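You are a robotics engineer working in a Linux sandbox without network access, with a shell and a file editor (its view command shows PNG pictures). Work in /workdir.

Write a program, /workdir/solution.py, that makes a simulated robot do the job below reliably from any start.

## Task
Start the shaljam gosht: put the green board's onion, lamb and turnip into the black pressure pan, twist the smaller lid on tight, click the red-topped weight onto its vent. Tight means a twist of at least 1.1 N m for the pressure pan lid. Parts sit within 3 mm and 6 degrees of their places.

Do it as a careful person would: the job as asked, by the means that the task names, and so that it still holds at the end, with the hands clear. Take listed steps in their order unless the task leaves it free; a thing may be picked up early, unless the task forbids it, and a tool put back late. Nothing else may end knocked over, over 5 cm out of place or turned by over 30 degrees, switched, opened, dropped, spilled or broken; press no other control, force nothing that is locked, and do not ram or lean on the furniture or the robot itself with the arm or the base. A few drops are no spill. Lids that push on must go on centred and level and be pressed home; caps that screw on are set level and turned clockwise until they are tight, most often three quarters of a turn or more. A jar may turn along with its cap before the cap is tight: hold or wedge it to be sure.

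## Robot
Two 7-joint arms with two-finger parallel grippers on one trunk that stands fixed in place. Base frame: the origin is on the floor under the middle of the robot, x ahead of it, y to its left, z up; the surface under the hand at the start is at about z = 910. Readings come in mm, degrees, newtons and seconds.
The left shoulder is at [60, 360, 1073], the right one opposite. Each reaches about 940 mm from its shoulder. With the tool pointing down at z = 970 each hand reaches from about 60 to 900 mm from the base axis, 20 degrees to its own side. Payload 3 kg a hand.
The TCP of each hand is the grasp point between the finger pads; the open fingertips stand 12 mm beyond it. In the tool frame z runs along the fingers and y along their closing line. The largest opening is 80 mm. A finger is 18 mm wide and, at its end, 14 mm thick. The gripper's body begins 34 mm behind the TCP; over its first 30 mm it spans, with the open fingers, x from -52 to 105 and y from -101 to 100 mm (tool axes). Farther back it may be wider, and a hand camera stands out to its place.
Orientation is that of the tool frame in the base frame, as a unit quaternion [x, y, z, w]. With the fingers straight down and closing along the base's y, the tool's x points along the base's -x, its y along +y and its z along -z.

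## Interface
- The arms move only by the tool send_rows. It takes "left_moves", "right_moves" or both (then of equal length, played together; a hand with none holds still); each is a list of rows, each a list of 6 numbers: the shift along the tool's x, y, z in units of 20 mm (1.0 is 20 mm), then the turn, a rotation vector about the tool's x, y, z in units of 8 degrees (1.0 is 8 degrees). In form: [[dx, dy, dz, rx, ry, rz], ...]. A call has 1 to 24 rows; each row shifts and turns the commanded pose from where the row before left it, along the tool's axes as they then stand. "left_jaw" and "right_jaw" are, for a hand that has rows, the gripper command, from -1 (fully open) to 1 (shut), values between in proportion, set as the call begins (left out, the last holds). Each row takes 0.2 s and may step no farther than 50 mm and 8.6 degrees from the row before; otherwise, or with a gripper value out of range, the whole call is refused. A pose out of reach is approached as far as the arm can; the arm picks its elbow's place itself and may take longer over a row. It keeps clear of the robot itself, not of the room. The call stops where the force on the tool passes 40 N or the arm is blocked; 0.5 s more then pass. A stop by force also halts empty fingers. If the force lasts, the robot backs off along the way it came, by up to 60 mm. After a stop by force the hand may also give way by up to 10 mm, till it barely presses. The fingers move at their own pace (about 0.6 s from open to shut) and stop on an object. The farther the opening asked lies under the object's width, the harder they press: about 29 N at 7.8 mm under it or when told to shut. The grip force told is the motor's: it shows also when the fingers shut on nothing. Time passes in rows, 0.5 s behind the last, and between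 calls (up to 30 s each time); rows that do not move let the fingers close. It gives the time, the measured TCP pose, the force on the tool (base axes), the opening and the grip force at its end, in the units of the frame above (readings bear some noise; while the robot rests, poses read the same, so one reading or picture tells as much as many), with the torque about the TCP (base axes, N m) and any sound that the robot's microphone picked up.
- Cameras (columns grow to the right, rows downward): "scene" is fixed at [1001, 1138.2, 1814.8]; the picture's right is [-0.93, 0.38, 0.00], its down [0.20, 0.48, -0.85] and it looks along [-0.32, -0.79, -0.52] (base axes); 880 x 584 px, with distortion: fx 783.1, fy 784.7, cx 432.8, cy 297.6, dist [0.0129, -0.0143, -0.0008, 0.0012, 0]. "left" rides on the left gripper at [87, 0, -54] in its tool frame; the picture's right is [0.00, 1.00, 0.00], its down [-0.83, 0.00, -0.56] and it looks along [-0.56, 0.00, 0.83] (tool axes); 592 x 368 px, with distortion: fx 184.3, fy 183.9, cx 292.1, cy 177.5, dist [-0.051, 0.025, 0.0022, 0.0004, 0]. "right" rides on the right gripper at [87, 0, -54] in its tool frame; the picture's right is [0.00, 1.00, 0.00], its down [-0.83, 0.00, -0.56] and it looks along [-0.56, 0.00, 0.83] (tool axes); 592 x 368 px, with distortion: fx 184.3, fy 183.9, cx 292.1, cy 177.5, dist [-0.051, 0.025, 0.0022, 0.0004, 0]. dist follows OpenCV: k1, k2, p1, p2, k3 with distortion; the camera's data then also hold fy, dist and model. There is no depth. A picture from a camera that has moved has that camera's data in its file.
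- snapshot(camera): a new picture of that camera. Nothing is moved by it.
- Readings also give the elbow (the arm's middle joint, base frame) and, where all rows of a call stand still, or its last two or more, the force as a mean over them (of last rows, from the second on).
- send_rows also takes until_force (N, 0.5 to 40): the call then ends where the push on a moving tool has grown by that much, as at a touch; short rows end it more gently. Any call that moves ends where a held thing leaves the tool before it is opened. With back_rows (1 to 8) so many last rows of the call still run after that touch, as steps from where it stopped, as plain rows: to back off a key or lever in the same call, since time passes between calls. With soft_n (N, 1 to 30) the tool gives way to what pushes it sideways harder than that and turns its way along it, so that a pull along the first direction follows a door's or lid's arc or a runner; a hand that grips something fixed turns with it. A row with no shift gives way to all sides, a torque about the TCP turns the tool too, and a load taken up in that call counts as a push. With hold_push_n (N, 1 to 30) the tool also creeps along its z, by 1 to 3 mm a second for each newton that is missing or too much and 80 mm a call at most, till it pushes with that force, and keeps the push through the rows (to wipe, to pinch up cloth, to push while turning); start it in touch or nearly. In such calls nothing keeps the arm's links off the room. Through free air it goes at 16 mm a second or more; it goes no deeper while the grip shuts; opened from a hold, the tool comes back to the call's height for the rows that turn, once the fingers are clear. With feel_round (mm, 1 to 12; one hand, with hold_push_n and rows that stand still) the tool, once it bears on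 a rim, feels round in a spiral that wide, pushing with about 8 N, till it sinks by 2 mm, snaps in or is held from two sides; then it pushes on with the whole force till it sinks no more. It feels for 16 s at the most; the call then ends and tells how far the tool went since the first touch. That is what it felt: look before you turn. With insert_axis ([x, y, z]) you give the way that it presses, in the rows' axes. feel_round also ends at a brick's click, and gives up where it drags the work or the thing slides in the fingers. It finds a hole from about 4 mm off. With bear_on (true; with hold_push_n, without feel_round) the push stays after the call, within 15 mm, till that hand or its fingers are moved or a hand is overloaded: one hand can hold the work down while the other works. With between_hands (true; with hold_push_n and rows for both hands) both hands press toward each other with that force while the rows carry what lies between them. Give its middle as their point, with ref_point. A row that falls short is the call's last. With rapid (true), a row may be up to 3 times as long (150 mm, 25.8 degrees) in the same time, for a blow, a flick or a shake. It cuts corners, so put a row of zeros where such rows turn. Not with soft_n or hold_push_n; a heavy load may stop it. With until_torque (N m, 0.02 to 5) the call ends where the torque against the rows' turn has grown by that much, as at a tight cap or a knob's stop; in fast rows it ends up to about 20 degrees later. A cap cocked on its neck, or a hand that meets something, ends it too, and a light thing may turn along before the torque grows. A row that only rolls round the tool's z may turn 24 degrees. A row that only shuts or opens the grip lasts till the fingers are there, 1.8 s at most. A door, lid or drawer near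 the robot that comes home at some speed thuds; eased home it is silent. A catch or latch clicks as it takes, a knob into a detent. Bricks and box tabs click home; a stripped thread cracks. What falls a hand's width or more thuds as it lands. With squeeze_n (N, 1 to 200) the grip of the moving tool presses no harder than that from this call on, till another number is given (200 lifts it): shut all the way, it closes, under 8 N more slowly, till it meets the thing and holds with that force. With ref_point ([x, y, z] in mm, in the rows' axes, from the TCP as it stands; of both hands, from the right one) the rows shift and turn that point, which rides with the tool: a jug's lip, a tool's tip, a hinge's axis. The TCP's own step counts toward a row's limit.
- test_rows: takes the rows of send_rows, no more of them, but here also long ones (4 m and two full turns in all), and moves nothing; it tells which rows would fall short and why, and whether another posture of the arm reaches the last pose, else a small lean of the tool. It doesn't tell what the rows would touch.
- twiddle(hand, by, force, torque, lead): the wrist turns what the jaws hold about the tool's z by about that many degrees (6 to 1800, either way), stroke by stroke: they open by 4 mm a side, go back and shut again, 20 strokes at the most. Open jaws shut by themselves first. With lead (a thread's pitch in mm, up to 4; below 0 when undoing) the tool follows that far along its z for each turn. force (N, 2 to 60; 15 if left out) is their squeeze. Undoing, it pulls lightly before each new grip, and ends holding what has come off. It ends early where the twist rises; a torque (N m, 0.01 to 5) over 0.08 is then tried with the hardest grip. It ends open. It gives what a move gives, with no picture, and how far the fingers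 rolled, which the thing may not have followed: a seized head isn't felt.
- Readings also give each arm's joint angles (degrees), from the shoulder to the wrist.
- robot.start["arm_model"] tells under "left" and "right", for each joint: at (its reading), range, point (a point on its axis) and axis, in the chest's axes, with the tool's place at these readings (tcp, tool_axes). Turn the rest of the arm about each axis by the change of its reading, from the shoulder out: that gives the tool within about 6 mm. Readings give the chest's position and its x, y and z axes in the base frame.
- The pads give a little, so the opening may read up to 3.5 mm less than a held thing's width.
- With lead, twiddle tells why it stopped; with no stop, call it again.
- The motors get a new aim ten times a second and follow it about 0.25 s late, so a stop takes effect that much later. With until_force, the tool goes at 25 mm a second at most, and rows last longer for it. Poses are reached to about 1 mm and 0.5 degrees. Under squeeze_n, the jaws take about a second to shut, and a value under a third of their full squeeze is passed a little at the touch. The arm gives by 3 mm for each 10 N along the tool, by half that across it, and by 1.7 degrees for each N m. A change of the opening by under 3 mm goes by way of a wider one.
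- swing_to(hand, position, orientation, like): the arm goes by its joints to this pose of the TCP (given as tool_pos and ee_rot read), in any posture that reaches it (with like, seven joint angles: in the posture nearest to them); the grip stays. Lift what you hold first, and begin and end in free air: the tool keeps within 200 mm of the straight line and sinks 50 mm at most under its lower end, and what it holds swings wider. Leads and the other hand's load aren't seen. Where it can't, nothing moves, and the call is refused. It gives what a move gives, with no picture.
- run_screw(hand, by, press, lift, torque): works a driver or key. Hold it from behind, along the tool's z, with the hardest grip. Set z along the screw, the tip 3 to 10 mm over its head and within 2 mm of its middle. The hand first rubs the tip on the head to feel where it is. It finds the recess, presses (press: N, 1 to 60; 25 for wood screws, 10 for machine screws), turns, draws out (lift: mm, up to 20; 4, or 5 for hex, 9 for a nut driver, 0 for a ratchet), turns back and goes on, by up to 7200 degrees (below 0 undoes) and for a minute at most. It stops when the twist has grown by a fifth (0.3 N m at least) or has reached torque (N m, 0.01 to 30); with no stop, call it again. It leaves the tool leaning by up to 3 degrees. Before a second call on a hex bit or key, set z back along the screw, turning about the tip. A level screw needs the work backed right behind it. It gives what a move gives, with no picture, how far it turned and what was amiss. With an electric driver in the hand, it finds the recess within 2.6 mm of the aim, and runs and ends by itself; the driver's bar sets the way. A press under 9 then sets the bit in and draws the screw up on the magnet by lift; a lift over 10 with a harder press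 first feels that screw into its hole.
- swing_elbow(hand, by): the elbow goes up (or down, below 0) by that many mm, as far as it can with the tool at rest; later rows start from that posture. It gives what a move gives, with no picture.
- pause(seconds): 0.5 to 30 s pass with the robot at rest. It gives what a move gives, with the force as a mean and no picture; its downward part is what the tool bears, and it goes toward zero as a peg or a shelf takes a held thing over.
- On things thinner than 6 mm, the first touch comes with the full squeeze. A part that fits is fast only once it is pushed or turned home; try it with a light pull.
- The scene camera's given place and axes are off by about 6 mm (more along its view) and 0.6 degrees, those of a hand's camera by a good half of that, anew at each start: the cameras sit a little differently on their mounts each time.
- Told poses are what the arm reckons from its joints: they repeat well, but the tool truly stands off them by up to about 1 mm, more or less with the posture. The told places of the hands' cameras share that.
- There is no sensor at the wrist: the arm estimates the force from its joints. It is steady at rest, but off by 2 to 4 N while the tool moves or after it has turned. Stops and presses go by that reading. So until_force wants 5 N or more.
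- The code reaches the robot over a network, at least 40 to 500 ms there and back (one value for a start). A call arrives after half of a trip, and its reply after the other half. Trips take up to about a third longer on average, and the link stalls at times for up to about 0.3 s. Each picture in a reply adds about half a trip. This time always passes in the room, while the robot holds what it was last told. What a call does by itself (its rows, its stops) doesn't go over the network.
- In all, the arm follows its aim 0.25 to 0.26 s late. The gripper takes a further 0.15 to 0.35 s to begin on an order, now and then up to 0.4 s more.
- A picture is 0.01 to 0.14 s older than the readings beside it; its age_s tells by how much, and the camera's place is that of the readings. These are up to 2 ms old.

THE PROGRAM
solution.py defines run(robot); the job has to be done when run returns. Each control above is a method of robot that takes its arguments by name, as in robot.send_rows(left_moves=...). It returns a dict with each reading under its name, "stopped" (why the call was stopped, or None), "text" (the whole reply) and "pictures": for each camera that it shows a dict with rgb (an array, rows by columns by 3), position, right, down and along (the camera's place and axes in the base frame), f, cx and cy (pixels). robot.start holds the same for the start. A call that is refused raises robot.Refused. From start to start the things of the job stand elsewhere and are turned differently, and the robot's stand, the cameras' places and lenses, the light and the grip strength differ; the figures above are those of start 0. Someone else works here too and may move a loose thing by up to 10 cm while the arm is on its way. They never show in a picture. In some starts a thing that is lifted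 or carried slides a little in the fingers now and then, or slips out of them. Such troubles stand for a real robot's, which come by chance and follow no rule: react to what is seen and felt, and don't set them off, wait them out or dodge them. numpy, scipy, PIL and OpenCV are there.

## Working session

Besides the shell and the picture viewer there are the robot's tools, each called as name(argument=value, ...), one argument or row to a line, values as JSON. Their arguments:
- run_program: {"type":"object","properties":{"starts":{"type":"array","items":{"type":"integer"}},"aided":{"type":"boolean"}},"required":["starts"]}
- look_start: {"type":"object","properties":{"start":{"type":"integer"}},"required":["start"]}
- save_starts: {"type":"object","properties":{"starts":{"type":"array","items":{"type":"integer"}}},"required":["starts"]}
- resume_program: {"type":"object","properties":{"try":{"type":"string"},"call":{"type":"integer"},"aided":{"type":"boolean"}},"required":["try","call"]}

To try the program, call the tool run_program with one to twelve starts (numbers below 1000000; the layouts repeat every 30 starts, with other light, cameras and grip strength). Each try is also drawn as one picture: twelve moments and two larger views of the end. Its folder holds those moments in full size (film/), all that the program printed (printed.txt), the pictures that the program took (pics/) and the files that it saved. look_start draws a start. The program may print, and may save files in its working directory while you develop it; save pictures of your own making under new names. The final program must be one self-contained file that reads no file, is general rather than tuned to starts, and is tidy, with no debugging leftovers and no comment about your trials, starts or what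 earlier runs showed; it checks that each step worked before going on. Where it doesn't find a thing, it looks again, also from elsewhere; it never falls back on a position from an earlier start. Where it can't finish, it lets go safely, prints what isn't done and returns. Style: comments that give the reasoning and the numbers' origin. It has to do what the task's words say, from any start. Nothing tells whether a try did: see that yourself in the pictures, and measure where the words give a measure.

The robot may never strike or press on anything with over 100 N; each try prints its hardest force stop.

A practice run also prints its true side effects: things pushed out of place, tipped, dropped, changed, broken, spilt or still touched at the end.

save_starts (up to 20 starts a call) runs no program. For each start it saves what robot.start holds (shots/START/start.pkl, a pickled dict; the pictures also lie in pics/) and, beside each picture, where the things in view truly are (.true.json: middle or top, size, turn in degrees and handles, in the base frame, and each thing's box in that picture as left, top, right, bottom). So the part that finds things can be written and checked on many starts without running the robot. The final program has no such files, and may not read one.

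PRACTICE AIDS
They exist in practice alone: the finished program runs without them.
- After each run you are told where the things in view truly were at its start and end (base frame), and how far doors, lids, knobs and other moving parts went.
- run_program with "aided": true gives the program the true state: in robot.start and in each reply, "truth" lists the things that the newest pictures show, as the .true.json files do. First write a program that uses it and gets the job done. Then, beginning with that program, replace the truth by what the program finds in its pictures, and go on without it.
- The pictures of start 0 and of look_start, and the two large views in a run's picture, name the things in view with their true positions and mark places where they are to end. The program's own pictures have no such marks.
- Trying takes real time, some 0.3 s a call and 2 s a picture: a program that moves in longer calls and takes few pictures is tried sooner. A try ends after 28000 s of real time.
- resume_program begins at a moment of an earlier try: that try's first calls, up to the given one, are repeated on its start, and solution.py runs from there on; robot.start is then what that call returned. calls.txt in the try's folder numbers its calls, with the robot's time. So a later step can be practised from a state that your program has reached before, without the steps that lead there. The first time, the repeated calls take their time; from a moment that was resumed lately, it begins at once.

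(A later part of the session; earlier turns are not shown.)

```bash
cd /workdir && sed -n 960,1400p solution.py
```

```text
            return
        raise Mishap("the pan was not found")

    def find_lid(self, ring, place):
        """A view of the level lid from above, its middle and its vent's bearing; or None."""
        for view, centre in self.right.views_over(ring, place, 90):
            vent = find_vent_bearing(view, centre, ring.z - LID_EDGE)
            if vent is not None:
                return view, centre, vent
        return None

    # ------------------------------------------------------------ taking things

    def take(self, arm, name, grasps, squeeze, shows_in=None):
        """Close the jaws on a thing with the best grasp in reach, after a last look at it."""
        # Where a grasp has been tried before, other closing lines come first.
        tried = [old.yaw for old in self.tried
                 if length(old.position[:2] - grasps[0][0].position[:2]) < 8]
        grasps.sort(key=lambda new: sum(abs(wrap(new[0].yaw - yaw, 180)) < 25 for yaw in tried))
        for grasp, opening in grasps[:2] + grasps[2:60:3]:
            if arm.reaches(grasp.at(arm.clear), grasp):
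                break
        else:
            raise Mishap(f"{name} is out of reach")
        self.tried.append(grasp)
        arm.travel(grasp.raised(48), opening=opening)
        arm.settle(grasp.raised(48))
        if shows_in and len(tried) < 2 and not shows_in(arm.snapshot()):
            raise Mishap(f"{name} no longer shows where it was")
        if arm.touch(grasp, 12):
            # A fingertip that only meets the board's edge can grip as well from 2 mm higher.
            if arm.pose.z > max(grasp.z, BOARD_TOP + 15) + 3:
                raise Mishap(f"a finger met something on its way down to {name}")
            arm.move(arm.pose.raised(2))
        arm.grip(squeeze)
        arm.origin = arm.pose
        arm.check_load(name)
        return arm.pose

    def come_over(self, arm, plan, find_again):
        """Carry a load over the pose that plan() gives; follow the pan if it has been moved."""
        goal = plan()
        arm.travel(goal.at(arm.clear), step=30)
        if not ring_is_at(arm.snapshot(), self.rim, self.pan):
            find_again()
            goal = plan()
            arm.travel(goal.at(arm.clear), step=30)
        return goal

    @contextlib.contextmanager
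    def pan_held(self):
        """Hold the left ear; the hand leans outward, clear of the lid and the right hand."""
        arm = self.left

        def grasp():
            ear = self.pan + (EAR_REACH - 10) * unit(self.ear)
            return Pose(at_height(ear, EAR_TOP - 4), self.ear - 180, -45)

        arm.travel(grasp().backed(95), opening=80)
        self.find_pan(self.right)
        arm.settle(grasp().backed(95))
        try:
            if arm.touch(grasp(), 12):
                raise Mishap("a finger met something on its way to the pan's ear")
            arm.grip(FIRM)
            if abs(arm.opening - EAR_WIDTH) > 5:
                raise Mishap("the jaws did not close on the pan's ear")
            yield
        finally:
            arm.release(80)
            arm.move(arm.pose.backed(70), step=20)

    def make_room(self, name, place):
        """Draw the pan 30 mm away from a thing that lies too close to it for the hand."""
        if length(place - self.pan) > EAR_REACH + 25:
            raise Mishap(f"there is no room to grasp {name}")
        others = self.others()
        if self.rim is PAN_RIM:
            others.append(Block(self.lid, COUNTER + LID_TOP, LID_RADIUS))

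        def room(shift):
            pan = self.pan + shift
            # The board lies on the counter, so a pan well behind its near edge stands safely.
            crowding = max(PAN_RADIUS + 5 - min(block.gap(pan) for block in others),
                           self.board.centre[0] - 60 - pan[0], 0)
            return length(pan - place) - 3 * crowding

        shift = max(30 * unit(np.arange(0, 360, 15)), key=room)
        with self.pan_held():
            self.left.touch(self.left.pose.shifted(at_height(shift, 0)), 30, step=3)
        raise Mishap(f"the pan was drawn away from {name}")

    # ------------------------------------------------------------ the food

    def fill_pan(self):
        """Move pieces until a fresh survey finds none left outside the pan."""
        for _ in range(6):
            self.survey()
            if not self.pieces and self.delivered < max(self.wanted, 1):
                self.survey()
            if not self.pieces:
                break
            self.wanted = self.wanted or len(self.pieces)
            pale = [piece.whiteness for piece in self.pieces if not piece.red]
            if self.onion_limit is None and pale:
                self.onion_limit = (min(pale) + max(pale)) / 2  # onion is yellower than turnip
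            self.pieces.sort(key=lambda p: 1 if p.red else 2 * (p.whiteness > self.onion_limit))
            count = len(self.pieces)
            while self.pieces:
                lump = self.pieces.pop(0)
                if self.pick_piece(lump):
                    self.drop_piece()
                else:
                    self.cramped.append(lump)
            if len(self.cramped) >= count:
                self.make_room("a piece", self.cramped[0].centre)
        else:
            raise Failed("pieces keep turning up outside the pan")
        if not self.delivered:
            raise Failed("no food was found")
        print(f"{self.delivered} of {self.wanted} pieces were let go in the pan.")
        if self.delivered < self.wanted:
            print("The rest cannot be found: it fell into the pan or out of sight.")

    def pick_piece(self, lump):
        """Lift the piece, if there is room for the hand; tells whether there was."""
        arm = self.left
        if self.ears().gap(lump.centre) < 12:
            return False
        view = arm.look(lump.centre, COUNTER + 210 + 40 * self.missed(lump), arm.yaw / 2, 15)
        piece = outline(view, lump)
        if piece is None or piece.area < 400:
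            self.misses.append(lump.centre)
            raise Mishap("a piece is not where it was seen")
        piece, *neighbour = piece.split()
        self.pieces[:0] = neighbour
        heights = [BOARD_TOP + 3]
        if self.board.gap(piece.centre) > -3:
            heights.insert(0, COUNTER + 4)
        grasps = plan_grasps(arm, piece.centre, piece.width, heights,
                             self.pan_parts(), self.others())
        if not grasps:
            return False
        try:
            grasp = self.take(arm, "the piece", grasps, GENTLE, piece.shows_in)
        finally:
            if arm.opening < EMPTY:
                self.misses.append(lump.centre)

        # Leave the counter's edge before rising far, and go to the pan over the board.
        lifted = grasp.at(BOARD_TOP + 50)
        inward = self.board.centre - piece.centre
        onward = grasp.at(arm.clear).shifted(at_height(inward * min(1, 70 / length(inward)), 0))
        if min(lifted.toward(onward, share).clearance(HAND, self.tall())
               for share in np.linspace(0, 1, 8)) < 10:
            lifted = grasp.at(arm.clear)
        arm.move(lifted, onward)
        return True

    def drop_piece(self):
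        """Let the piece go low in the pan, each at a place of its own so that no heap grows."""
        arm, number = self.left, self.delivered % 12
        slot = 48 * unit(40 * number) if number < 9 else 14 * unit(120 * number)
        goal = self.come_over(arm, lambda: plan_drop(arm, self.pan, self.pan + slot),
                              lambda: self.find_pan(arm))
        arm.check_load("the piece")
        arm.move(goal.raised(30))
        if arm.touch(goal, 8):
            arm.move(arm.pose.raised(4))
        arm.release()
        self.delivered += 1

    # ------------------------------------------------------------ the lid

    def close_pan(self):
        arm = self.right
        found = self.find_lid(LID_ON_COUNTER, self.lid)
        if found is None:
            self.lay_lid_flat()
            raise Mishap("the lid did not lie flat on the counter")
        _, self.lid, vent = found
        with self.pan_held():   # or it would turn with the lid
            self.find_pan(arm)  # the grip may have drawn it aside
            # The lid goes on with its bar square to the ears. From this yaw the whole twist is one
            # stroke, in which the camera keeps to the side away from the left hand.
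            seat = Pose(at_height(self.pan, LID_SEAT + LID_GRIP), self.ear + 90)
            grasp = Pose(at_height(self.lid, COUNTER + LID_GRIP), (vent + 100) % 180 - 10)
            self.take(arm, "the lid", [(grasp, 50)], FIRM,
                      lambda view: ring_is_at(view, LID_ON_COUNTER, self.lid))
            self.seat_lid(seat)
            self.twist_lid()
            self.rim = LID_ON_PAN
            arm.release(35)
            arm.move(arm.pose.at(arm.clear), step=20)

    def lay_lid_flat(self):
        """Find a lid that has fallen askew on or by the pan and lay it back on its free spot."""
        arm, ends = self.right, np.array([self.pan, self.lid])
        views = [arm.look(ends.mean(0) + aside, COUNTER + 400, 0)
                 for aside in ((0, -100), (-100, 0), (0, 100))]
        found = find_leaning_lid(views, ends.min(0) - 60, ends.max(0) + 60)
        if found is None:
            self.overview()
            raise Mishap("the lid was not found")
        grasp = Pose(found[:3], *found[3:])
        arm.travel(grasp.backed(90), opening=60)
        arm.touch(grasp.backed(-10), 6)     # the dome tells the depth better than the pictures
        arm.move(arm.pose.backed(2))
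        arm.grip(FIRM)
        arm.check_load("the lid")
        arm.origin = Pose(at_height(self.lid, COUNTER + LID_GRIP), grasp.yaw)
        arm.move(arm.pose.at(arm.clear + 40), step=15)
        arm.put_back()

    def seat_lid(self, seat):
        """Set the lid on the pan. One that rests on the rim instead stands 5 to 11 mm too high."""
        arm = self.right
        arm.travel(seat.raised(40), step=25)
        arm.settle(seat.raised(40))
        arm.check_load("the lid")
        arm.touch(seat.raised(-5), 8, step=2)
        arm.check_load("the lid")
        if arm.pose.z > seat.z + 4:
            arm.press(10, feel_round=6)
        if abs(arm.pose.z - seat.z) > 4:
            self.lift_lid()
            raise Mishap("the lid did not come to its seat's height")

    def lift_lid(self):
        """Take a lid that sits badly off again; 25 N is well over its weight."""
        if self.right.touch(self.right.pose.raised(30), 25):
            self.right.check_load("the lid")
            self.right.release(35)
            raise Failed("the lid is jammed on the pan")

    def twist_lid(self):
        """Turn the lid clockwise until it resists with clearly more than the twist asked for.

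        The arm only estimates the torque, to within about 0.3 N m and best at rest. So the last
        part goes in steps of 4 degrees, to 0.6 N m over the mark or till the bar pries the jaws
        to twice its width. The lugs take up within a quarter turn.
        """
        arm, start, most = self.right, self.right.pose, 0.0
        arm.send([[0, 0, 0, 0, 0, 0.5]] * 14, hold_push_n=8, until_torque=1.0)
        for _ in range(24):
            arm.send([[0, 0, 0, 0, 0, 0.25]] * 2 + [arm.STILL] * 2)
            most = max(most, arm.reading("torque")[2])
            if most > TIGHT + 0.6 or arm.opening > 2 * BAR_WIDTH:
                break
        if start.yaw - arm.pose.yaw < 60:
            arm.move(start)
            self.lift_lid()
            raise Mishap("the lid resisted before its lugs could have taken")
        arm.send([[0, 0, 0, 0, 0, -0.25]] * 3)  # let the arms unbend before the jaws open
        arm.origin = None
        if most < TIGHT + 0.3:
            raise Failed(f"the lid took a twist of only {most:.1f} N m")
        print(f"The lid is tight: it took a twist of {most:.1f} N m.")

    # ------------------------------------------------------------ the weight

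    def fit_weight(self):
        if self.check_vent():
            return
        arm = self.right
        view, cap = self.find_weight()
        # From above the cap is 22 wide; on its side 11, or 17 with its image in the steel.
        if min(map(cap.width, range(0, 180, 10))) < 19.5:
            self.stand_weight_up(view, cap)
            raise Mishap("the weight lay on its side")
        # Fingertips 11 mm over the weight's underside will stay clear of the lid's dome.
        grasps = plan_grasps(arm, cap.centre, lambda angle: WEIGHT_WIDTH, [COUNTER + 11],
                             self.pan_parts(), self.others())
        grasp = self.take_weight(cap.centre, grasps, cap.shows_in)
        seat = self.come_over(arm, lambda: self.plan_seat(grasp), self.check_vent)
        self.click_weight(seat)
        arm.release(18)
        arm.move(arm.pose.at(arm.clear), step=15)
        if not self.check_vent():
            raise Mishap("the weight does not show on the vent")

    def check_vent(self):
        """Find the closed pan and its vent; tells whether the weight's red cap is on it."""
        found = self.find_lid(LID_ON_PAN, self.pan)
        if found is None:
            raise Mishap("the closed pan was not found")
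        view, self.pan, angle = found
        self.vent = self.pan + VENT_OFFSET * unit(angle)
        places = grid_about(self.vent, 18, 1)
        red = places[is_red(view.colours(places, VENT_SEAT + WEIGHT_HEIGHT)[0])]
        return len(red) > 200 and length(red.mean(0) - self.vent) < 4

    def look_round_pan(self):
        """Views from round the pan, other ones each time, within an easy 660 mm of the shoulder."""
        self.surveys += 1
        arm, shoulder = self.right, self.right.shoulder[:2]
        spans = self.pan + 180 * unit(np.arange(140 + 13 * self.surveys % 30, 370, 40)) - shoulder
        return [arm.look(shoulder + span * min(1, 660 / length(span)), COUNTER + 350, arm.yaw)
                for span in spans]

    def find_weight(self):
        """A view from over the weight, and its cap; if it is gone, search round the pan."""
        arm, views = self.right, []
        for search in (False, True):
            if search:
                views = self.look_round_pan()
                self.weight = choose_cap(find_lumps(views, self.tall(), is_red))
            if self.weight:
                view = arm.look(self.weight.centre, COUNTER + 265, 0, 15)
                cap = outline(view, self.weight)
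                if cap:
                    return view, cap
        self.tip_upturned_weight(views)
        raise Mishap("the weight stood on its head")

    def take_weight(self, place, grasps, shows_in=None):
        if not grasps:
            self.make_room("the weight", place)
        return self.take(self.right, "the weight", grasps, FIRM, shows_in)

    def free_grasps(self, poses):
        """Those of the poses at the weight that are in reach and leave the hand room."""
        return [(pose, 44) for pose in poses if not self.right.strain(pose)
                and min(pose.clearance(HAND, self.tall()), pose.clearance(BODY, [self.board])) > 4]

    def tip_weight(self, place, grasps):
        """Give the weight a quarter turn and set it down where the lid lay.

        So near the counter the hand can lean 45 degrees one way and 32 the other; gravity does
        the rest. It ends leaning away from the pan.
        """
        grasp = self.take_weight(place, grasps)
        yaw, pitch = (90, -32) if grasp.pitch > 0 else (-80, 45)
        self.right.origin = Pose(at_height(self.lid, grasp.z), yaw, pitch)
        self.right.put_back()

    def tip_upturned_weight(self, views):
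        """With its cap underneath, the weight shows as a steel disc with a dark hole."""
        arm = self.right
        foot, score = find_ring(views, WEIGHT_FOOT, (self.pan - 400, self.pan + 400))
        if score < 0.37:
            raise Mishap("the weight was not found")
        foot, error, share = fit_ring(arm.look(foot, COUNTER + 265, 0, 15), WEIGHT_FOOT, foot)
        if error > 2 or share < 0.6:
            raise Mishap("what looked like the weight's foot is something else")
        poses = [Pose(at_height(foot, COUNTER + 17), yaw, pitch) for pitch in (-32, 45)
                 for yaw in np.arange(*arm.yaw_range(foot), 10.0)]
        poses.sort(key=lambda pose: -pose.clearance(BODY, self.tall()))
        self.tip_weight(foot, self.free_grasps(poses))

    def stand_weight_up(self, view, cap):
        """Tip a lying weight onto its foot. Where there is no room to lean, it is only moved."""
        def steel(angle):   # it mirrors the ceiling, which is far bluer than the counter
            patch = grid_about(cap.centre - 19 * unit(angle), 6, 1)
            return view.colours(patch, COUNTER + WEIGHT_WIDTH)[0][..., 2].mean()

        arm = self.right
        axis = min(range(0, 180, 2), key=cap.width)
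        top = max((axis, axis + 180), key=steel)
        body = cap.centre - 15 * unit(top)
        least = arm.yaw_range(body)[0]
        grasps = self.free_grasps(
            Pose(at_height(body, COUNTER + 17), least + (top + turn - least) % 360, pitch)
            for turn, pitch in ((0, 45), (180, -32), (0, 0), (180, 0)))
        if grasps:
            self.tip_weight(body, grasps)
            return
        size = [WEIGHT_HEIGHT, WEIGHT_WIDTH]
        grasps = plan_grasps(arm, cap.centre - 11 * unit(top),
                             lambda angle: np.abs(unit(angle - top)) @ size,
                             [COUNTER + 3], self.pan_parts(), self.others())
        grasp = self.take_weight(body, grasps)
        along_y = wrap(grasp.yaw - top, 180) + 90
        arm.origin = Pose(at_height(self.lid, grasp.z), along_y, grasp.pitch)
        arm.put_back()

    def plan_seat(self, grasp):
        """The pose that puts the held weight home, turned no more than the bar and reach demand."""
        arm = self.right
        bar = Block(self.pan, LID_SEAT + LID_TOP, half=(BAR_WIDTH / 2, BAR_LENGTH / 2),
                    yaw=bearing(self.vent - self.pan))
        place = at_height(self.vent, VENT_SEAT + grasp.z - COUNTER)
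        seats = [Pose(place, yaw, grasp.pitch) for yaw in np.arange(*arm.yaw_range(place), 4.0)]

        def cost(seat):
            crowding = max(10 - seat.clearance(HAND, [bar]), 0)
            return arm.strain(seat.at(arm.clear)) + crowding + abs(seat.yaw - grasp.yaw) / 50

        return min(seats, key=cost)

    def click_weight(self, seat):
        """Slip the weight over the vent's 16 mm pin and press until it snaps."""
        arm = self.right
        arm.settle(seat.raised(40))
        arm.check_load("the weight")
        self.link.sounds = ""
        arm.touch(seat.raised(-4), 7, step=2)
        arm.check_load("the weight")
        if "snap" not in self.link.sounds and arm.pose.z > seat.z + 6:
            arm.press(10, feel_round=4)     # it stands on the pin's tip
        arm.press(10)
        if "snap" not in self.link.sounds and abs(arm.pose.z - seat.z) > 1.5:
            arm.move(arm.pose.at(arm.clear), step=5)
            raise Mishap("the weight did not snap on")

    # ------------------------------------------------------------ trying again

    def clear_hands(self):
        """Put back what is held, let go and stand aside; a hitch in one must not stop the rest."""
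        for arm in (self.right, self.left):
            for action in (arm.put_back, arm.release, arm.park):
                with contextlib.suppress(Mishap):
                    action()

    def attempt(self, step, tries):
        for _ in range(tries):
            try:
                return step()
            except Mishap as mishap:
                print(f"Looking again: {mishap}")
            finally:
                self.clear_hands()
        raise Failed(f"{tries} attempts went wrong")


def run(robot):
    cook = Cook(robot)
    steps = [("putting the food into the pan", cook.fill_pan, 12),
             ("twisting the lid tight", cook.close_pan, 6),
             ("clicking the weight on", cook.fit_weight, 10)]
    for number, (_, step, tries) in enumerate(steps):
        try:
            cook.attempt(step, tries)
        except Failed as failure:
            print(f"Stopped: {failure}. Not done: {', '.join(s[0] for s in steps[number:])}.")
            return
    print("The weight is on its vent.")
```

run_program(
  starts=[350,351,352,353,354,355,356,357,358,359],
)

```text
start 350: the program ran to its end; ended at 535 s after 280 calls; force stops 0; side effects: none; picture: runs/029_start350/film.png
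truly, at the start (base frame, mm): black pressure pan middle [505.0, -46.0, 958.0], turned -91.0 degrees; onion wedge middle [408.0, 164.0, 932.0], turned 175.0 degrees; onion wedge middle [512.0, 246.0, 932.0], turned -103.0 degrees; onion wedge middle [375.0, 47.0, 923.0], turned -99.0 degrees; lamb morsel middle [431.0, 311.0, 932.0], turned 45.0 degrees; lamb morsel middle [392.0, 236.0, 928.0], turned 49.0 degrees; lamb morsel middle [419.0, 395.0, 933.0], turned -149.0 degrees; lamb morsel middle [507.0, 174.0, 932.0], turned -87.0 degrees; turnip cube middle [618.0, 128.0, 927.0], turned 77.0 degrees; turnip cube middle [572.0, 304.0, 931.0], turned -98.0 degrees; turnip cube middle [570.0, 239.0, 930.0], turned -83.0 degrees; turnip cube middle [497.0, 395.0, 931.0], turned 153.0 degrees; pressure pan lid middle [488.0, -350.0, 937.0], turned -105.0 degrees; vent weight middle [372.0, -13.0, 926.0], turned -154.0 degrees; green prep board middle [509.0, 273.0, 914.0], turned -91.0 degrees; scrap bowl middle [705.0, 355.0, 944.0], turned -90.0 degrees
truly, at the end (base frame, mm): black pressure pan middle [501.0, -44.0, 958.0], turned -92.0 degrees; lamb morsel middle [456.0, -59.0, 928.0], turned 20.0 degrees; lamb morsel middle [459.0, -29.0, 929.0], turned 149.0 degrees; lamb morsel middle [475.0, -85.0, 928.0], turned -119.0 degrees; turnip cube middle [488.0, -33.0, 927.0], turned 94.0 degrees; turnip cube middle [523.0, -47.0, 952.0], turned -103.0 degrees; turnip cube middle [541.0, -76.0, 926.0], turned -146.0 degrees; turnip cube middle [507.0, -93.0, 927.0], turned 97.0 degrees; pressure pan lid middle [501.0, -44.0, 1020.0], turned -92.0 degrees; vent weight middle [556.0, -45.0, 1037.0], turned -154.0 degrees; green prep board middle [509.0,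 273.0, 914.0], turned -91.0 degrees; back left knob middle [660.0, -460.0, 930.0], turned to 0.0 degrees (shut 0.0, open 240.0); front left knob middle [660.0, -350.0, 930.0], turned to 0.0 degrees (shut 0.0, open 240.0); onion end middle [684.0, 355.0, 929.0], turned 29.0 degrees; scrap bowl middle [705.0, 355.0, 944.0], turned -90.0 degrees; onion end middle [705.0, 378.0, 930.0], turned -11.0 degrees
truly, parts that move: front left knob turns from 0 (shut) to 240 (open) degrees: 0 at the start, 0 to 0 on the way, 0 at the end; whistle weight slides from 0 (shut) to 6 (open) mm: -0 at the start, -0 to -0 on the way, -0 at the end; back left knob turns from 0 (shut) to 240 (open) degrees: 0 at the start, 0 to 0 on the way, 0 at the end; top pan unit pan drawer slides from 0 (shut) to 475 (open) mm: 0 at the start, 0 to 0 on the way, 0 at the end
11 of 11 pieces were let go in the pan.
The lid is tight: it took a twist of 1.8 N m.
The weight is on its vent.

start 351: the program ran to its end; ended at 573 s after 280 calls; force stops 0; side effects: none; picture: runs/029_start351/film.png
truly, at the start (base frame, mm): black pressure pan middle [605.0, -120.0, 958.0], turned -92.0 degrees; onion wedge middle [537.0, 69.0, 932.0], turned -164.0 degrees; onion wedge middle [506.0, 182.0, 932.0], turned -98.0 degrees; onion wedge middle [478.0, 271.0, 927.0], turned 77.0 degrees; lamb morsel middle [595.0, 269.0, 932.0], turned -82.0 degrees; lamb morsel middle [715.0, 125.0, 923.0], turned -90.0 degrees; lamb morsel middle [562.0, 131.0, 933.0], turned -151.0 degrees; lamb morsel middle [595.0, 71.0, 932.0], turned -85.0 degrees; turnip cube middle [675.0, 308.0, 931.0], turned 145.0 degrees; turnip cube middle [657.0, 203.0, 931.0], turned -97.0 degrees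; turnip cube middle [657.0, 137.0, 930.0], turned -82.0 degrees; turnip cube middle [657.0, 71.0, 931.0], turned -95.0 degrees; pressure pan lid middle [601.0, -394.0, 937.0], turned -78.0 degrees; vent weight middle [471.0, -197.0, 926.0], turned -66.0 degrees; front left knob middle [760.0, -450.0, 930.0], turned to 0.0 degrees (shut 0.0, open 240.0); whistle weight middle [895.0, -150.0, 973.0], slid to -0.0 (shut 0.0, open 6.0)
truly, at the end (base frame, mm): black pressure pan middle [604.0, -119.0, 958.0], turned -92.0 degrees; lamb morsel middle [589.0, -178.0, 928.0], turned -142.0 degrees; lamb morsel middle [646.0, -155.0, 926.0], turned -64.0 degrees; lamb morsel middle [557.0, -119.0, 926.0], turned 171.0 degrees; lamb morsel middle [568.0, -147.0, 926.0], turned -153.0 degrees; turnip cube middle [581.0, -92.0, 928.0], turned 132.0 degrees; turnip cube middle [630.0, -125.0, 928.0], turned -134.0 degrees; turnip cube middle [609.0, -111.0, 928.0], turned -117.0 degrees; turnip cube middle [554.0, -84.0, 929.0], turned -105.0 degrees; pressure pan lid middle [604.0, -119.0, 1020.0], turned -94.0 degrees; vent weight middle [659.0, -123.0, 1037.0], turned -65.0 degrees; green prep board middle [595.0, 170.0, 914.0], turned -90.0 degrees; front left knob middle [760.0, -450.0, 930.0], turned to 0.0 degrees (shut 0.0, open 240.0); oven mode dial middle [443.0, -580.0, 816.0], turned to 0.0 degrees (shut 0.0, open 270.0); back left knob middle [760.0, -560.0, 930.0], turned to 0.0 degrees (shut 0.0, open 240.0)
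truly, parts that move: front left knob turns from 0 (shut) to 240 (open) degrees: 0 at the start, 0 to 0 on the way, 0 at the end; whistle weight slides from 0 (shut) to 6 (open) mm: -0 at the start, -0 to -0 on the way, -0 at the end; back left knob turns from 0 (shut) to 240 (open) degrees: 0 at the start, 0 to 0 on the way, 0 at the end; top pan unit pan drawer slides from 0 (shut) to 475 (open) mm: 0 at the start, 0 to 0 on the way, 0 at the end; oven mode dial turns from 0 (shut) to 270 (open) degrees: 0 at the start, 0 to 0 on the way, 0 at the end
11 of 11 pieces were let go in the pan.
The lid is tight: it took a twist of 1.9 N m.
The weight is on its vent.

start 352: the program ran to its end; ended at 548 s after 278 calls; force stops 0; side effects: none; picture: runs/029_start352/film.png
truly, at the start (base frame, mm): black pressure pan middle [524.0, -174.0, 958.0], turned -85.0 degrees; onion wedge middle [390.0, 218.0, 927.0], turned -101.0 degrees; onion wedge middle [440.0, 97.0, 932.0], turned 41.0 degrees; onion wedge middle [520.0, 230.0, 932.0], turned -79.0 degrees; lamb morsel middle [376.0, 154.0, 923.0], turned -134.0 degrees; lamb morsel middle [458.0, 217.0, 932.0], turned -86.0 degrees; lamb morsel middle [404.0, 20.0, 933.0], turned -7.0 degrees; lamb morsel middle [496.0, 37.0, 932.0], turned -88.0 degrees; turnip cube middle [577.0, 257.0, 931.0], turned 38.0 degrees; turnip cube middle [565.0, 165.0, 931.0], turned -100.0 degrees; turnip cube middle [562.0, 99.0, 930.0], turned -85.0 degrees; turnip cube middle [558.0, 33.0, 931.0], turned -98.0 degrees; pressure pan lid middle [519.0, -526.0, 937.0], turned -141.0 degrees; vent weight middle [565.0, -353.0, 926.0], turned 65.0 degrees; green prep board middle [501.0, 135.0,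 914.0], turned -93.0 degrees; front left knob middle [660.0, -500.0, 930.0], turned to 0.0 degrees (shut 0.0, open 240.0)
truly, at the end (base frame, mm): black pressure pan middle [522.0, -175.0, 958.0], turned -85.0 degrees; onion wedge middle [492.0, -226.0, 928.0], turned 151.0 degrees; lamb morsel middle [456.0, -191.0, 926.0], turned -66.0 degrees; lamb morsel middle [486.0, -186.0, 929.0], turned 52.0 degrees; turnip cube middle [506.0, -166.0, 936.0], turned 47.0 degrees; turnip cube middle [537.0, -176.0, 927.0], turned -106.0 degrees; turnip cube middle [566.0, -225.0, 928.0], turned -109.0 degrees; turnip cube middle [528.0, -224.0, 927.0], turned -86.0 degrees; pressure pan lid middle [522.0, -175.0, 1020.0], turned -85.0 degrees; vent weight middle [576.0, -170.0, 1037.0], turned 69.0 degrees; front left knob middle [660.0, -500.0, 930.0], turned to 0.0 degrees (shut 0.0, open 240.0); back left knob middle [660.0, -610.0, 930.0], turned to 0.0 degrees (shut 0.0, open 240.0); green prep board middle [501.0, 135.0, 914.0], turned -93.0 degrees; onion end middle [684.0, 205.0, 929.0], turned 29.0 degrees; scrap bowl middle [705.0, 205.0, 944.0], turned -90.0 degrees
truly, parts that move: front left knob turns from 0 (shut) to 240 (open) degrees: 0 at the start, 0 to 0 on the way, 0 at the end; whistle weight slides from 0 (shut) to 6 (open) mm: -0 at the start, -0 to -0 on the way, -0 at the end; back left knob turns from 0 (shut) to 240 (open) degrees: 0 at the start, 0 to 0 on the way, 0 at the end; top pan unit pan drawer slides from 0 (shut) to 475 (open) mm: 0 at the start, 0 to 0 on the way, 0 at the end
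11 of 11 pieces were let go in the pan.
The lid is tight: it took a twist of 1.8 N m.
The weight is on its vent.

start 353: the program ran to its end; ended at 612 s after 286 calls; force stops 0; side effects: none; picture: runs/029_start353/film.png
truly, at the start (base frame, mm): black pressure pan middle [658.0, -122.0, 958.0], turned -91.0 degrees; onion wedge middle [648.0, 96.0, 932.0], turned 97.0 degrees; onion wedge middle [644.0, 264.0, 932.0], turned -104.0 degrees; onion wedge middle [519.0, 39.0, 923.0], turned 50.0 degrees; lamb morsel middle [520.0, 266.0, 923.0], turned 12.0 degrees; lamb morsel middle [583.0, 132.0, 932.0], turned -103.0 degrees; lamb morsel middle [761.0, 141.0, 924.0], turned 2.0 degrees; lamb morsel middle [520.0, -59.0, 923.0], turned -26.0 degrees; turnip cube middle [743.0, 310.0, 931.0], turned -47.0 degrees; turnip cube middle [707.0, 203.0, 931.0], turned -97.0 degrees; turnip cube middle [707.0, 137.0, 930.0], turned -82.0 degrees; turnip cube middle [739.0, 75.0, 931.0], turned 47.0 degrees; pressure pan lid middle [651.0, -406.0, 937.0], turned 18.0 degrees; vent weight middle [519.0, -195.0, 926.0], turned 2.0 degrees; green prep board middle [645.0, 170.0, 914.0], turned -90.0 degrees
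truly, at the end (base frame, mm): black pressure pan middle [655.0, -121.0, 958.0], turned -92.0 degrees; lamb morsel middle [606.0, -105.0, 928.0], turned -30.0 degrees; lamb morsel middle [608.0, -138.0, 928.0], turned -158.0 degrees; lamb morsel middle [628.0, -163.0, 929.0], turned -104.0 degrees; turnip cube middle [645.0, -103.0, 927.0], turned -47.0 degrees; turnip cube middle [665.0, -179.0, 927.0], turned -155.0 degrees; turnip cube middle [699.0, -157.0, 926.0], turned -118.0 degrees; turnip cube middle [675.0, -123.0, 927.0], turned 22.0 degrees; pressure pan lid middle [655.0, -121.0, 1020.0], turned 89.0 degrees; vent weight middle [600.0, -120.0, 1037.0], turned 2.0 degrees; green prep board middle [645.0, 170.0, 914.0], turned -90.0 degrees; oven mode dial middle [493.0, -580.0, 816.0], turned to 0.0 degrees (shut 0.0, open 270.0); front left knob middle [810.0, -450.0, 930.0], turned to 0.0 degrees (shut 0.0, open 240.0)
truly, parts that move: whistle weight slides from 0 (shut) to 6 (open) mm: -0 at the start, -0 to -0 on the way, -0 at the end; front left knob turns from 0 (shut) to 240 (open) degrees: 0 at the start, 0 to 0 on the way, 0 at the end; back left knob turns from 0 (shut) to 240 (open) degrees: 0 at the start, 0 to 0 on the way, 0 at the end; oven mode dial turns from 0 (shut) to 270 (open) degrees: 0 at the start, 0 to 0 on the way, 0 at the end; top pan unit pan drawer slides from 0 (shut) to 475 (open) mm: 0 at the start, 0 to 0 on the way, 0 at the end
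11 of 11 pieces were let go in the pan.
The lid is tight: it took a twist of 1.8 N m.
The weight is on its vent.

start 354: the program ran to its end; ended at 546 s after 279 calls; force stops 0; side effects: none; picture: runs/029_start354/film.png
truly, at the start (base frame, mm): black pressure pan middle [623.0, -73.0, 958.0], turned -89.0 degrees; onion wedge middle [689.0, 109.0, 932.0], turned 172.0 degrees; onion wedge middle [496.0, 228.0, 932.0], turned -55.0 degrees; onion wedge middle [595.0, 93.0, 932.0], turned -129.0 degrees; lamb morsel middle [527.0, 314.0, 932.0], turned -52.0 degrees; lamb morsel middle [584.0, 252.0, 932.0], turned -86.0 degrees; lamb morsel middle [474.0, -14.0, 924.0], turned -87.0 degrees; lamb morsel middle [473.0, -96.0, 923.0], turned -11.0 degrees; turnip cube middle [658.0, 348.0, 931.0], turned 8.0 degrees; turnip cube middle [646.0, 254.0, 931.0], turned -94.0 degrees; turnip cube middle [650.0, 189.0, 930.0], turned -79.0 degrees; turnip cube middle [497.0, 85.0, 931.0], turned 147.0 degrees; pressure pan lid middle [616.0, -415.0, 937.0], turned 49.0 degrees; vent weight middle [508.0, -242.0, 926.0], turned -69.0 degrees; green prep board middle [586.0, 218.0, 914.0], turned -87.0 degrees; onion end middle [784.0, 305.0, 929.0], turned 29.0 degrees
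truly, at the end (base frame, mm): black pressure pan middle [623.0, -72.0, 958.0], turned -90.0 degrees; onion wedge middle [673.0, -71.0, 928.0], turned 4.0 degrees; lamb morsel middle [577.0, -87.0, 928.0], turned 27.0 degrees; lamb morsel middle [599.0, -113.0, 928.0], turned -115.0 degrees; lamb morsel middle [577.0, -51.0, 929.0], turned -121.0 degrees; lamb morsel middle [599.0, -20.0, 955.0], turned -57.0 degrees; turnip cube middle [599.0, -60.0, 928.0], turned 101.0 degrees; turnip cube middle [666.0, -127.0, 928.0], turned 126.0 degrees; turnip cube middle [636.0, -70.0, 926.0], turned -81.0 degrees; turnip cube middle [630.0, -119.0, 927.0], turned 96.0 degrees; pressure pan lid middle [623.0, -72.0, 1020.0], turned 90.0 degrees; vent weight middle [568.0, -72.0, 1037.0], turned -70.0 degrees; green prep board middle [586.0, 218.0, 914.0], turned -87.0 degrees; oven mode dial middle [443.0, -530.0, 816.0], turned to 0.0 degrees (shut 0.0, open 270.0); front left knob middle [760.0, -400.0, 930.0], turned to 0.0 degrees (shut 0.0, open 240.0); back left knob middle [760.0, -510.0, 930.0], turned to 0.0 degrees (shut 0.0, open 240.0)
truly, parts that move: whistle weight slides from 0 (shut) to 6 (open) mm: -0 at the start, -0 to -0 on the way, -0 at the end; front left knob turns from 0 (shut) to 240 (open) degrees: 0 at the start, 0 to 0 on the way, 0 at the end; back left knob turns from 0 (shut) to 240 (open) degrees: 0 at the start, 0 to 0 on the way, 0 at the end; top pan unit pan drawer slides from 0 (shut) to 475 (open) mm: 0 at the start, 0 to 0 on the way, 0 at the end; oven mode dial turns from 0 (shut) to 270 (open) degrees: 0 at the start, 0 to 0 on the way, 0 at the end
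11 of 11 pieces were let go in the pan.
The lid is tight: it took a twist of 1.7 N m.
The weight is on its vent.

start 355: the program ran to its end; ended at 617 s after 314 calls; force stops 0; side effects: none; picture: runs/029_start355/film.png
truly, at the start (base frame, mm): black pressure pan middle [550.0, -25.0, 958.0], turned -90.0 degrees; onion wedge middle [415.0, 66.0, 923.0], turned 80.0 degrees; onion wedge middle [427.0, 217.0, 923.0], turned -22.0 degrees; onion wedge middle [495.0, 152.0, 932.0], turned 126.0 degrees; lamb morsel middle [470.0, 388.0, 932.0], turned 81.0 degrees; lamb morsel middle [533.0, 367.0, 932.0], turned 174.0 degrees; lamb morsel middle [418.0, 143.0, 924.0], turned -2.0 degrees; lamb morsel middle [545.0, 171.0, 932.0], turned -85.0 degrees; turnip cube middle [480.0, 271.0, 931.0], turned -100.0 degrees; turnip cube middle [607.0, 303.0, 931.0], turned -97.0 degrees; turnip cube middle [607.0, 237.0, 930.0], turned -82.0 degrees; turnip cube middle [655.0, 126.0, 927.0], turned 44.0 degrees; pressure pan lid middle [516.0, -359.0, 937.0], turned 125.0 degrees; vent weight middle [563.0, -187.0, 926.0], turned -16.0 degrees; green prep board middle [545.0, 270.0, 914.0], turned -90.0 degrees; scrap bowl middle [755.0, 355.0, 944.0], turned -90.0 degrees
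truly, at the end (base frame, mm): black pressure pan middle [546.0, -25.0, 958.0], turned -91.0 degrees; lamb morsel middle [501.0, -63.0, 928.0], turned 89.0 degrees; lamb morsel middle [488.0, -12.0, 928.0], turned -154.0 degrees; lamb morsel middle [538.0, -84.0, 928.0], turned -72.0 degrees; turnip cube middle [593.0, -59.0, 925.0], turned 10.0 degrees; turnip cube middle [562.0, -74.0, 928.0], turned 110.0 degrees; turnip cube middle [554.0, -45.0, 928.0], turned -108.0 degrees; pressure pan lid middle [546.0, -25.0, 1020.0], turned 89.0 degrees; vent weight middle [491.0, -24.0, 1037.0], turned -41.0 degrees; green prep board middle [545.0, 270.0, 914.0], turned -90.0 degrees; back left knob middle [710.0, -460.0, 930.0], turned to 0.0 degrees (shut 0.0, open 240.0); front left knob middle [710.0, -350.0, 930.0], turned to 0.0 degrees (shut 0.0, open 240.0); onion end middle [734.0, 355.0, 929.0], turned 29.0 degrees; scrap bowl middle [755.0, 355.0, 944.0], turned -90.0 degrees; oven mode dial middle [393.0, -480.0, 816.0], turned to 0.0 degrees (shut 0.0, open 270.0); onion end middle [755.0, 378.0, 930.0], turned -11.0 degrees
truly, parts that move: front left knob turns from 0 (shut) to 240 (open) degrees: 0 at the start, 0 to 0 on the way, 0 at the end; whistle weight slides from 0 (shut) to 6 (open) mm: -0 at the start, -0 to -0 on the way, -0 at the end; back left knob turns from 0 (shut) to 240 (open) degrees: 0 at the start, 0 to 0 on the way, 0 at the end; oven mode dial turns from 0 (shut) to 270 (open) degrees: 0 at the start, 0 to 0 on the way, 0 at the end; top pan unit pan drawer slides from 0 (shut) to 475 (open) mm: 0 at the start, 0 to 0 on the way, 0 at the end
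Looking again: the piece no longer shows where it was
11 of 11 pieces were let go in the pan.
The lid is tight: it took a twist of 1.9 N m.
The weight is on its vent.

start 356: the program ran to its end; ended at 558 s after 290 calls; force stops 0; side effects: none; picture: runs/029_start356/film.png
truly, at the start (base frame, mm): black pressure pan middle [500.0, -125.0, 958.0], turned -90.0 degrees; onion wedge middle [390.0, 240.0, 928.0], turned 137.0 degrees; onion wedge middle [634.0, 125.0, 924.0], turned 158.0 degrees; onion wedge middle [596.0, 64.0, 932.0], turned 36.0 degrees; lamb morsel middle [442.0, 144.0, 932.0], turned -24.0 degrees; lamb morsel middle [370.0, 89.0, 923.0], turned -158.0 degrees; lamb morsel middle [540.0, 294.0, 933.0], turned -86.0 degrees; lamb morsel middle [509.0, 59.0, 932.0], turned -84.0 degrees; turnip cube middle [591.0, 272.0, 931.0], turned -88.0 degrees; turnip cube middle [569.0, 191.0, 931.0], turned -96.0 degrees; turnip cube middle [570.0, 126.0, 930.0], turned -81.0 degrees; turnip cube middle [369.0, -48.0, 922.0], turned 83.0 degrees; pressure pan lid middle [500.0, -380.0, 937.0], turned -78.0 degrees; vent weight middle [391.0, -235.0, 926.0], turned -93.0 degrees; green prep board middle [508.0, 157.0, 914.0], turned -89.0 degrees; front left knob middle [660.0, -450.0, 930.0], turned to 0.0 degrees (shut 0.0, open 240.0)
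truly, at the end (base frame, mm): black pressure pan middle [496.0, -122.0, 958.0], turned -92.0 degrees; onion wedge middle [480.0, -117.0, 928.0], turned -167.0 degrees; onion wedge middle [514.0, -71.0, 956.0], turned 79.0 degrees; lamb morsel middle [446.0, -104.0, 928.0], turned -20.0 degrees; lamb morsel middle [470.0, -164.0, 929.0], turned -157.0 degrees; lamb morsel middle [453.0, -136.0, 928.0], turned -158.0 degrees; turnip cube middle [510.0, -123.0, 927.0], turned -95.0 degrees; turnip cube middle [548.0, -165.0, 928.0], turned 7.0 degrees; turnip cube middle [502.0, -167.0, 927.0], turned 3.0 degrees; pressure pan lid middle [496.0, -122.0, 1020.0], turned -91.0 degrees; vent weight middle [551.0, -123.0, 1037.0], turned -92.0 degrees; front left knob middle [660.0, -450.0, 930.0], turned to 0.0 degrees (shut 0.0, open 240.0); back left knob middle [660.0, -560.0, 930.0], turned to 0.0 degrees (shut 0.0, open 240.0); green prep board middle [508.0, 157.0, 914.0], turned -89.0 degrees; onion end middle [684.0, 255.0, 929.0], turned 29.0 degrees; scrap bowl middle [705.0, 255.0, 944.0], turned -90.0 degrees
truly, parts that move: front left knob turns from 0 (shut) to 240 (open) degrees: 0 at the start, 0 to 0 on the way, 0 at the end; whistle weight slides from 0 (shut) to 6 (open) mm: -0 at the start, -0 to -0 on the way, -0 at the end; back left knob turns from 0 (shut) to 240 (open) degrees: 0 at the start, 0 to 0 on the way, 0 at the end; top pan unit pan drawer slides from 0 (shut) to 475 (open) mm: 0 at the start, 0 to 0 on the way, 0 at the end; oven mode dial turns from 0 (shut) to 270 (open) degrees: 0 at the start, 0 to 0 on the way, 0 at the end
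11 of 11 pieces were let go in the pan.
The lid is tight: it took a twist of 1.9 N m.
The weight is on its vent.

start 357: the program ran to its end; ended at 649 s after 282 calls; force stops 0; side effects: none; picture: runs/029_start357/film.png
truly, at the start (base frame, mm): black pressure pan middle [463.0, -63.0, 958.0], turned -93.0 degrees; onion wedge middle [410.0, 282.0, 932.0], turned -50.0 degrees; onion wedge middle [507.0, 306.0, 932.0], turned 2.0 degrees; onion wedge middle [395.0, 121.0, 932.0], turned -122.0 degrees; lamb morsel middle [504.0, 118.0, 932.0], turned 149.0 degrees; lamb morsel middle [326.0, 36.0, 923.0], turned 0.0 degrees; lamb morsel middle [563.0, 175.0, 928.0], turned -158.0 degrees; lamb morsel middle [445.0, 121.0, 932.0], turned -85.0 degrees; turnip cube middle [435.0, 172.0, 931.0], turned 56.0 degrees; turnip cube middle [507.0, 253.0, 931.0], turned -97.0 degrees; turnip cube middle [507.0, 187.0, 930.0], turned -82.0 degrees; turnip cube middle [353.0, 198.0, 931.0], turned 5.0 degrees; pressure pan lid middle [440.0, -382.0, 937.0], turned 36.0 degrees; vent weight middle [330.0, -40.0, 926.0], turned -1.0 degrees; scrap bowl middle [655.0, 305.0, 944.0], turned -90.0 degrees; onion end middle [634.0, 305.0, 929.0], turned 29.0 degrees
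truly, at the end (base frame, mm): black pressure pan middle [463.0, -64.0, 958.0], turned -94.0 degrees; onion wedge middle [460.0, -29.0, 929.0], turned -97.0 degrees; onion wedge middle [512.0, -67.0, 928.0], turned -85.0 degrees; lamb morsel middle [416.0, -84.0, 928.0], turned 130.0 degrees; lamb morsel middle [437.0, -108.0, 929.0], turned -137.0 degrees; lamb morsel middle [416.0, -47.0, 928.0], turned -21.0 degrees; turnip cube middle [505.0, -112.0, 928.0], turned -119.0 degrees; turnip cube middle [477.0, -66.0, 927.0], turned -92.0 degrees; turnip cube middle [445.0, -54.0, 928.0], turned -103.0 degrees; turnip cube middle [467.0, -118.0, 927.0], turned -77.0 degrees; pressure pan lid middle [463.0, -64.0, 1020.0], turned 86.0 degrees; vent weight middle [408.0, -61.0, 1037.0], turned -6.0 degrees; front left knob middle [610.0, -400.0, 930.0], turned to 0.0 degrees (shut 0.0, open 240.0); back left knob middle [610.0, -510.0, 930.0], turned to 0.0 degrees (shut 0.0, open 240.0); onion end middle [634.0, 305.0, 929.0], turned 29.0 degrees; scrap bowl middle [655.0, 305.0, 944.0], turned -90.0 degrees
truly, parts that move: front left knob turns from 0 (shut) to 240 (open) degrees: 0 at the start, 0 to 0 on the way, 0 at the end; whistle weight slides from 0 (shut) to 6 (open) mm: -0 at the start, -0 to -0 on the way, -0 at the end; back left knob turns from 0 (shut) to 240 (open) degrees: 0 at the start, 0 to 0 on the way, 0 at the end; top pan unit pan drawer slides from 0 (shut) to 475 (open) mm: 0 at the start, 0 to 0 on the way, 0 at the end; oven mode dial turns from 0 (shut) to 270 (open) degrees: 0 at the start, 0 to 0 on the way, 0 at the end
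11 of 11 pieces were let go in the pan.
The lid is tight: it took a twist of 1.9 N m.
The weight is on its vent.

start 358: the program ran to its end; ended at 1152 s after 618 calls; force stops 0; side effects: none; picture: runs/029_start358/film.png
truly, at the start (base frame, mm): black pressure pan middle [519.0, 34.0, 958.0], turned -90.0 degrees; onion wedge middle [379.0, 423.0, 928.0], turned -149.0 degrees; onion wedge middle [375.0, 195.0, 923.0], turned -137.0 degrees; onion wedge middle [461.0, 329.0, 932.0], turned -62.0 degrees; lamb morsel middle [499.0, 440.0, 932.0], turned 29.0 degrees; lamb morsel middle [441.0, 381.0, 932.0], turned 141.0 degrees; lamb morsel middle [368.0, 299.0, 924.0], turned -171.0 degrees; lamb morsel middle [495.0, 221.0, 932.0], turned -85.0 degrees; turnip cube middle [563.0, 436.0, 931.0], turned 132.0 degrees; turnip cube middle [557.0, 353.0, 931.0], turned -97.0 degrees; turnip cube middle [557.0, 287.0, 930.0], turned -82.0 degrees; turnip cube middle [392.0, 63.0, 922.0], turned 4.0 degrees; pressure pan lid middle [495.0, -298.0, 937.0], turned 84.0 degrees; vent weight middle [509.0, -133.0, 926.0], turned -105.0 degrees; green prep board middle [495.0, 320.0, 914.0], turned -90.0 degrees; whistle weight middle [795.0, 0.0, 973.0], slid to -0.0 (shut 0.0, open 6.0)
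truly, at the end (base frame, mm): black pressure pan middle [518.0, 36.0, 958.0], turned -92.0 degrees; lamb morsel middle [495.0, -7.0, 928.0], turned 43.0 degrees; lamb morsel middle [473.0, 52.0, 928.0], turned 162.0 degrees; lamb morsel middle [473.0, 20.0, 928.0], turned -157.0 degrees; turnip cube middle [494.0, 39.0, 928.0], turned 71.0 degrees; turnip cube middle [533.0, 37.0, 927.0], turned -101.0 degrees; turnip cube middle [523.0, -14.0, 926.0], turned 154.0 degrees; turnip cube middle [504.0, -294.0, 923.0], turned -67.0 degrees; pressure pan lid middle [518.0, 36.0, 1020.0], turned 88.0 degrees; vent weight middle [580.0, 16.0, 927.0], turned 92.0 degrees; green prep board middle [495.0, 320.0, 914.0], turned -90.0 degrees; back left knob middle [660.0, -410.0, 930.0], turned to 0.0 degrees (shut 0.0, open 240.0); onion end middle [684.0, 405.0, 929.0], turned 29.0 degrees; front left knob middle [660.0, -300.0, 930.0], turned to 0.0 degrees (shut 0.0, open 240.0); scrap bowl middle [705.0, 405.0, 944.0], turned -90.0 degrees; onion end middle [705.0, 381.0, 930.0], turned -90.0 degrees
truly, parts that move: whistle weight slides from 0 (shut) to 6 (open) mm: -0 at the start, -0 to -0 on the way, -0 at the end; front left knob turns from 0 (shut) to 240 (open) degrees: 0 at the start, 0 to 0 on the way, 0 at the end; back left knob turns from 0 (shut) to 240 (open) degrees: 0 at the start, 0 to 0 on the way, 0 at the end; top pan unit pan drawer slides from 0 (shut) to 475 (open) mm: 0 at the start, 0 to 0 on the way, 0 at the end; warming knob turns from 0 (shut) to 240 (open) degrees: 0 at the start, 0 to 0 on the way, 0 at the end
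Looking again: the piece no longer shows where it was
Looking again: the piece no longer shows where it was
Looking again: the piece no longer shows where it was
Looking again: the piece no longer shows where it was
Looking again: the piece no longer shows where it was
11 of 10 pieces were let go in the pan.
The lid is tight: it took a twist of 2.0 N m.
Looking again: the weight stood on its head
Looking again: what looked like the weight's foot is something else
Looking again: what looked like the weight's foot is something else
Looking again: what looked like the weight's foot is something else
Looking again: what looked like the weight's foot is something else
Looking again: what looked like the weight's foot is something else
Looking again: the right hand fell short of its aim
Looking again: what looked like the weight's foot is something else
Looking again: what looked like the weight's foot is something else
Looking again: what looked like the weight's foot is something else
Stopped: 10 attempts went wrong. Not done: clicking the weight on.

start 359: the program ran to its end; ended at 680 s after 309 calls; force stops 0; side effects: none; picture: runs/029_start359/film.png
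truly, at the start (base frame, mm): black pressure pan middle [556.0, -67.0, 958.0], turned -91.0 degrees; onion wedge middle [662.0, 125.0, 923.0], turned 173.0 degrees; onion wedge middle [498.0, 87.0, 932.0], turned -88.0 degrees; onion wedge middle [422.0, 280.0, 923.0], turned -164.0 degrees; lamb morsel middle [540.0, 173.0, 932.0], turned -170.0 degrees; lamb morsel middle [454.0, 358.0, 932.0], turned -65.0 degrees; lamb morsel middle [536.0, 236.0, 933.0], turned 60.0 degrees; lamb morsel middle [545.0, 121.0, 932.0], turned -85.0 degrees; turnip cube middle [602.0, 357.0, 931.0], turned -161.0 degrees; turnip cube middle [607.0, 253.0, 931.0], turned -97.0 degrees; turnip cube middle [424.0, 40.0, 921.0], turned -98.0 degrees; turnip cube middle [419.0, 182.0, 922.0], turned 25.0 degrees; pressure pan lid middle [509.0, -412.0, 937.0], turned -104.0 degrees; vent weight middle [484.0, -241.0, 926.0], turned 9.0 degrees; front left knob middle [710.0, -400.0, 930.0], turned to 0.0 degrees (shut 0.0, open 240.0); whistle weight middle [845.0, -100.0, 973.0], slid to -0.0 (shut 0.0, open 6.0)
truly, at the end (base frame, mm): black pressure pan middle [556.0, -67.0, 958.0], turned -92.0 degrees; lamb morsel middle [531.0, -106.0, 928.0], turned -165.0 degrees; lamb morsel middle [513.0, -50.0, 928.0], turned -22.0 degrees; lamb morsel middle [511.0, -83.0, 929.0], turned 25.0 degrees; lamb morsel middle [564.0, -114.0, 928.0], turned -73.0 degrees; turnip cube middle [573.0, -66.0, 927.0], turned -163.0 degrees; turnip cube middle [596.0, -104.0, 926.0], turned -121.0 degrees; turnip cube middle [540.0, -76.0, 929.0], turned -90.0 degrees; pressure pan lid middle [556.0, -67.0, 1020.0], turned -92.0 degrees; vent weight middle [611.0, -69.0, 1037.0], turned 7.0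 degrees; green prep board middle [547.0, 218.0, 914.0], turned -90.0 degrees; front left knob middle [710.0, -400.0, 930.0], turned to 0.0 degrees (shut 0.0, open 240.0); back left knob middle [710.0, -510.0, 930.0], turned to 0.0 degrees (shut 0.0, open 240.0); onion end middle [734.0, 305.0, 929.0], turned 29.0 degrees; scrap bowl middle [755.0, 305.0, 944.0], turned -90.0 degrees; onion end middle [755.0, 328.0, 930.0], turned -11.0 degrees
truly, parts that move: front left knob turns from 0 (shut) to 240 (open) degrees: 0 at the start, 0 to 0 on the way, 0 at the end; whistle weight slides from 0 (shut) to 6 (open) mm: -0 at the start, -0 to -0 on the way, -0 at the end; back left knob turns from 0 (shut) to 240 (open) degrees: 0 at the start, 0 to 0 on the way, 0 at the end; top pan unit pan drawer slides from 0 (shut) to 475 (open) mm: 0 at the start, 0 to 0 on the way, 0 at the end
11 of 10 pieces were let go in the pan.
The lid is tight: it took a twist of 1.7 N m.
The weight is on its vent.
```

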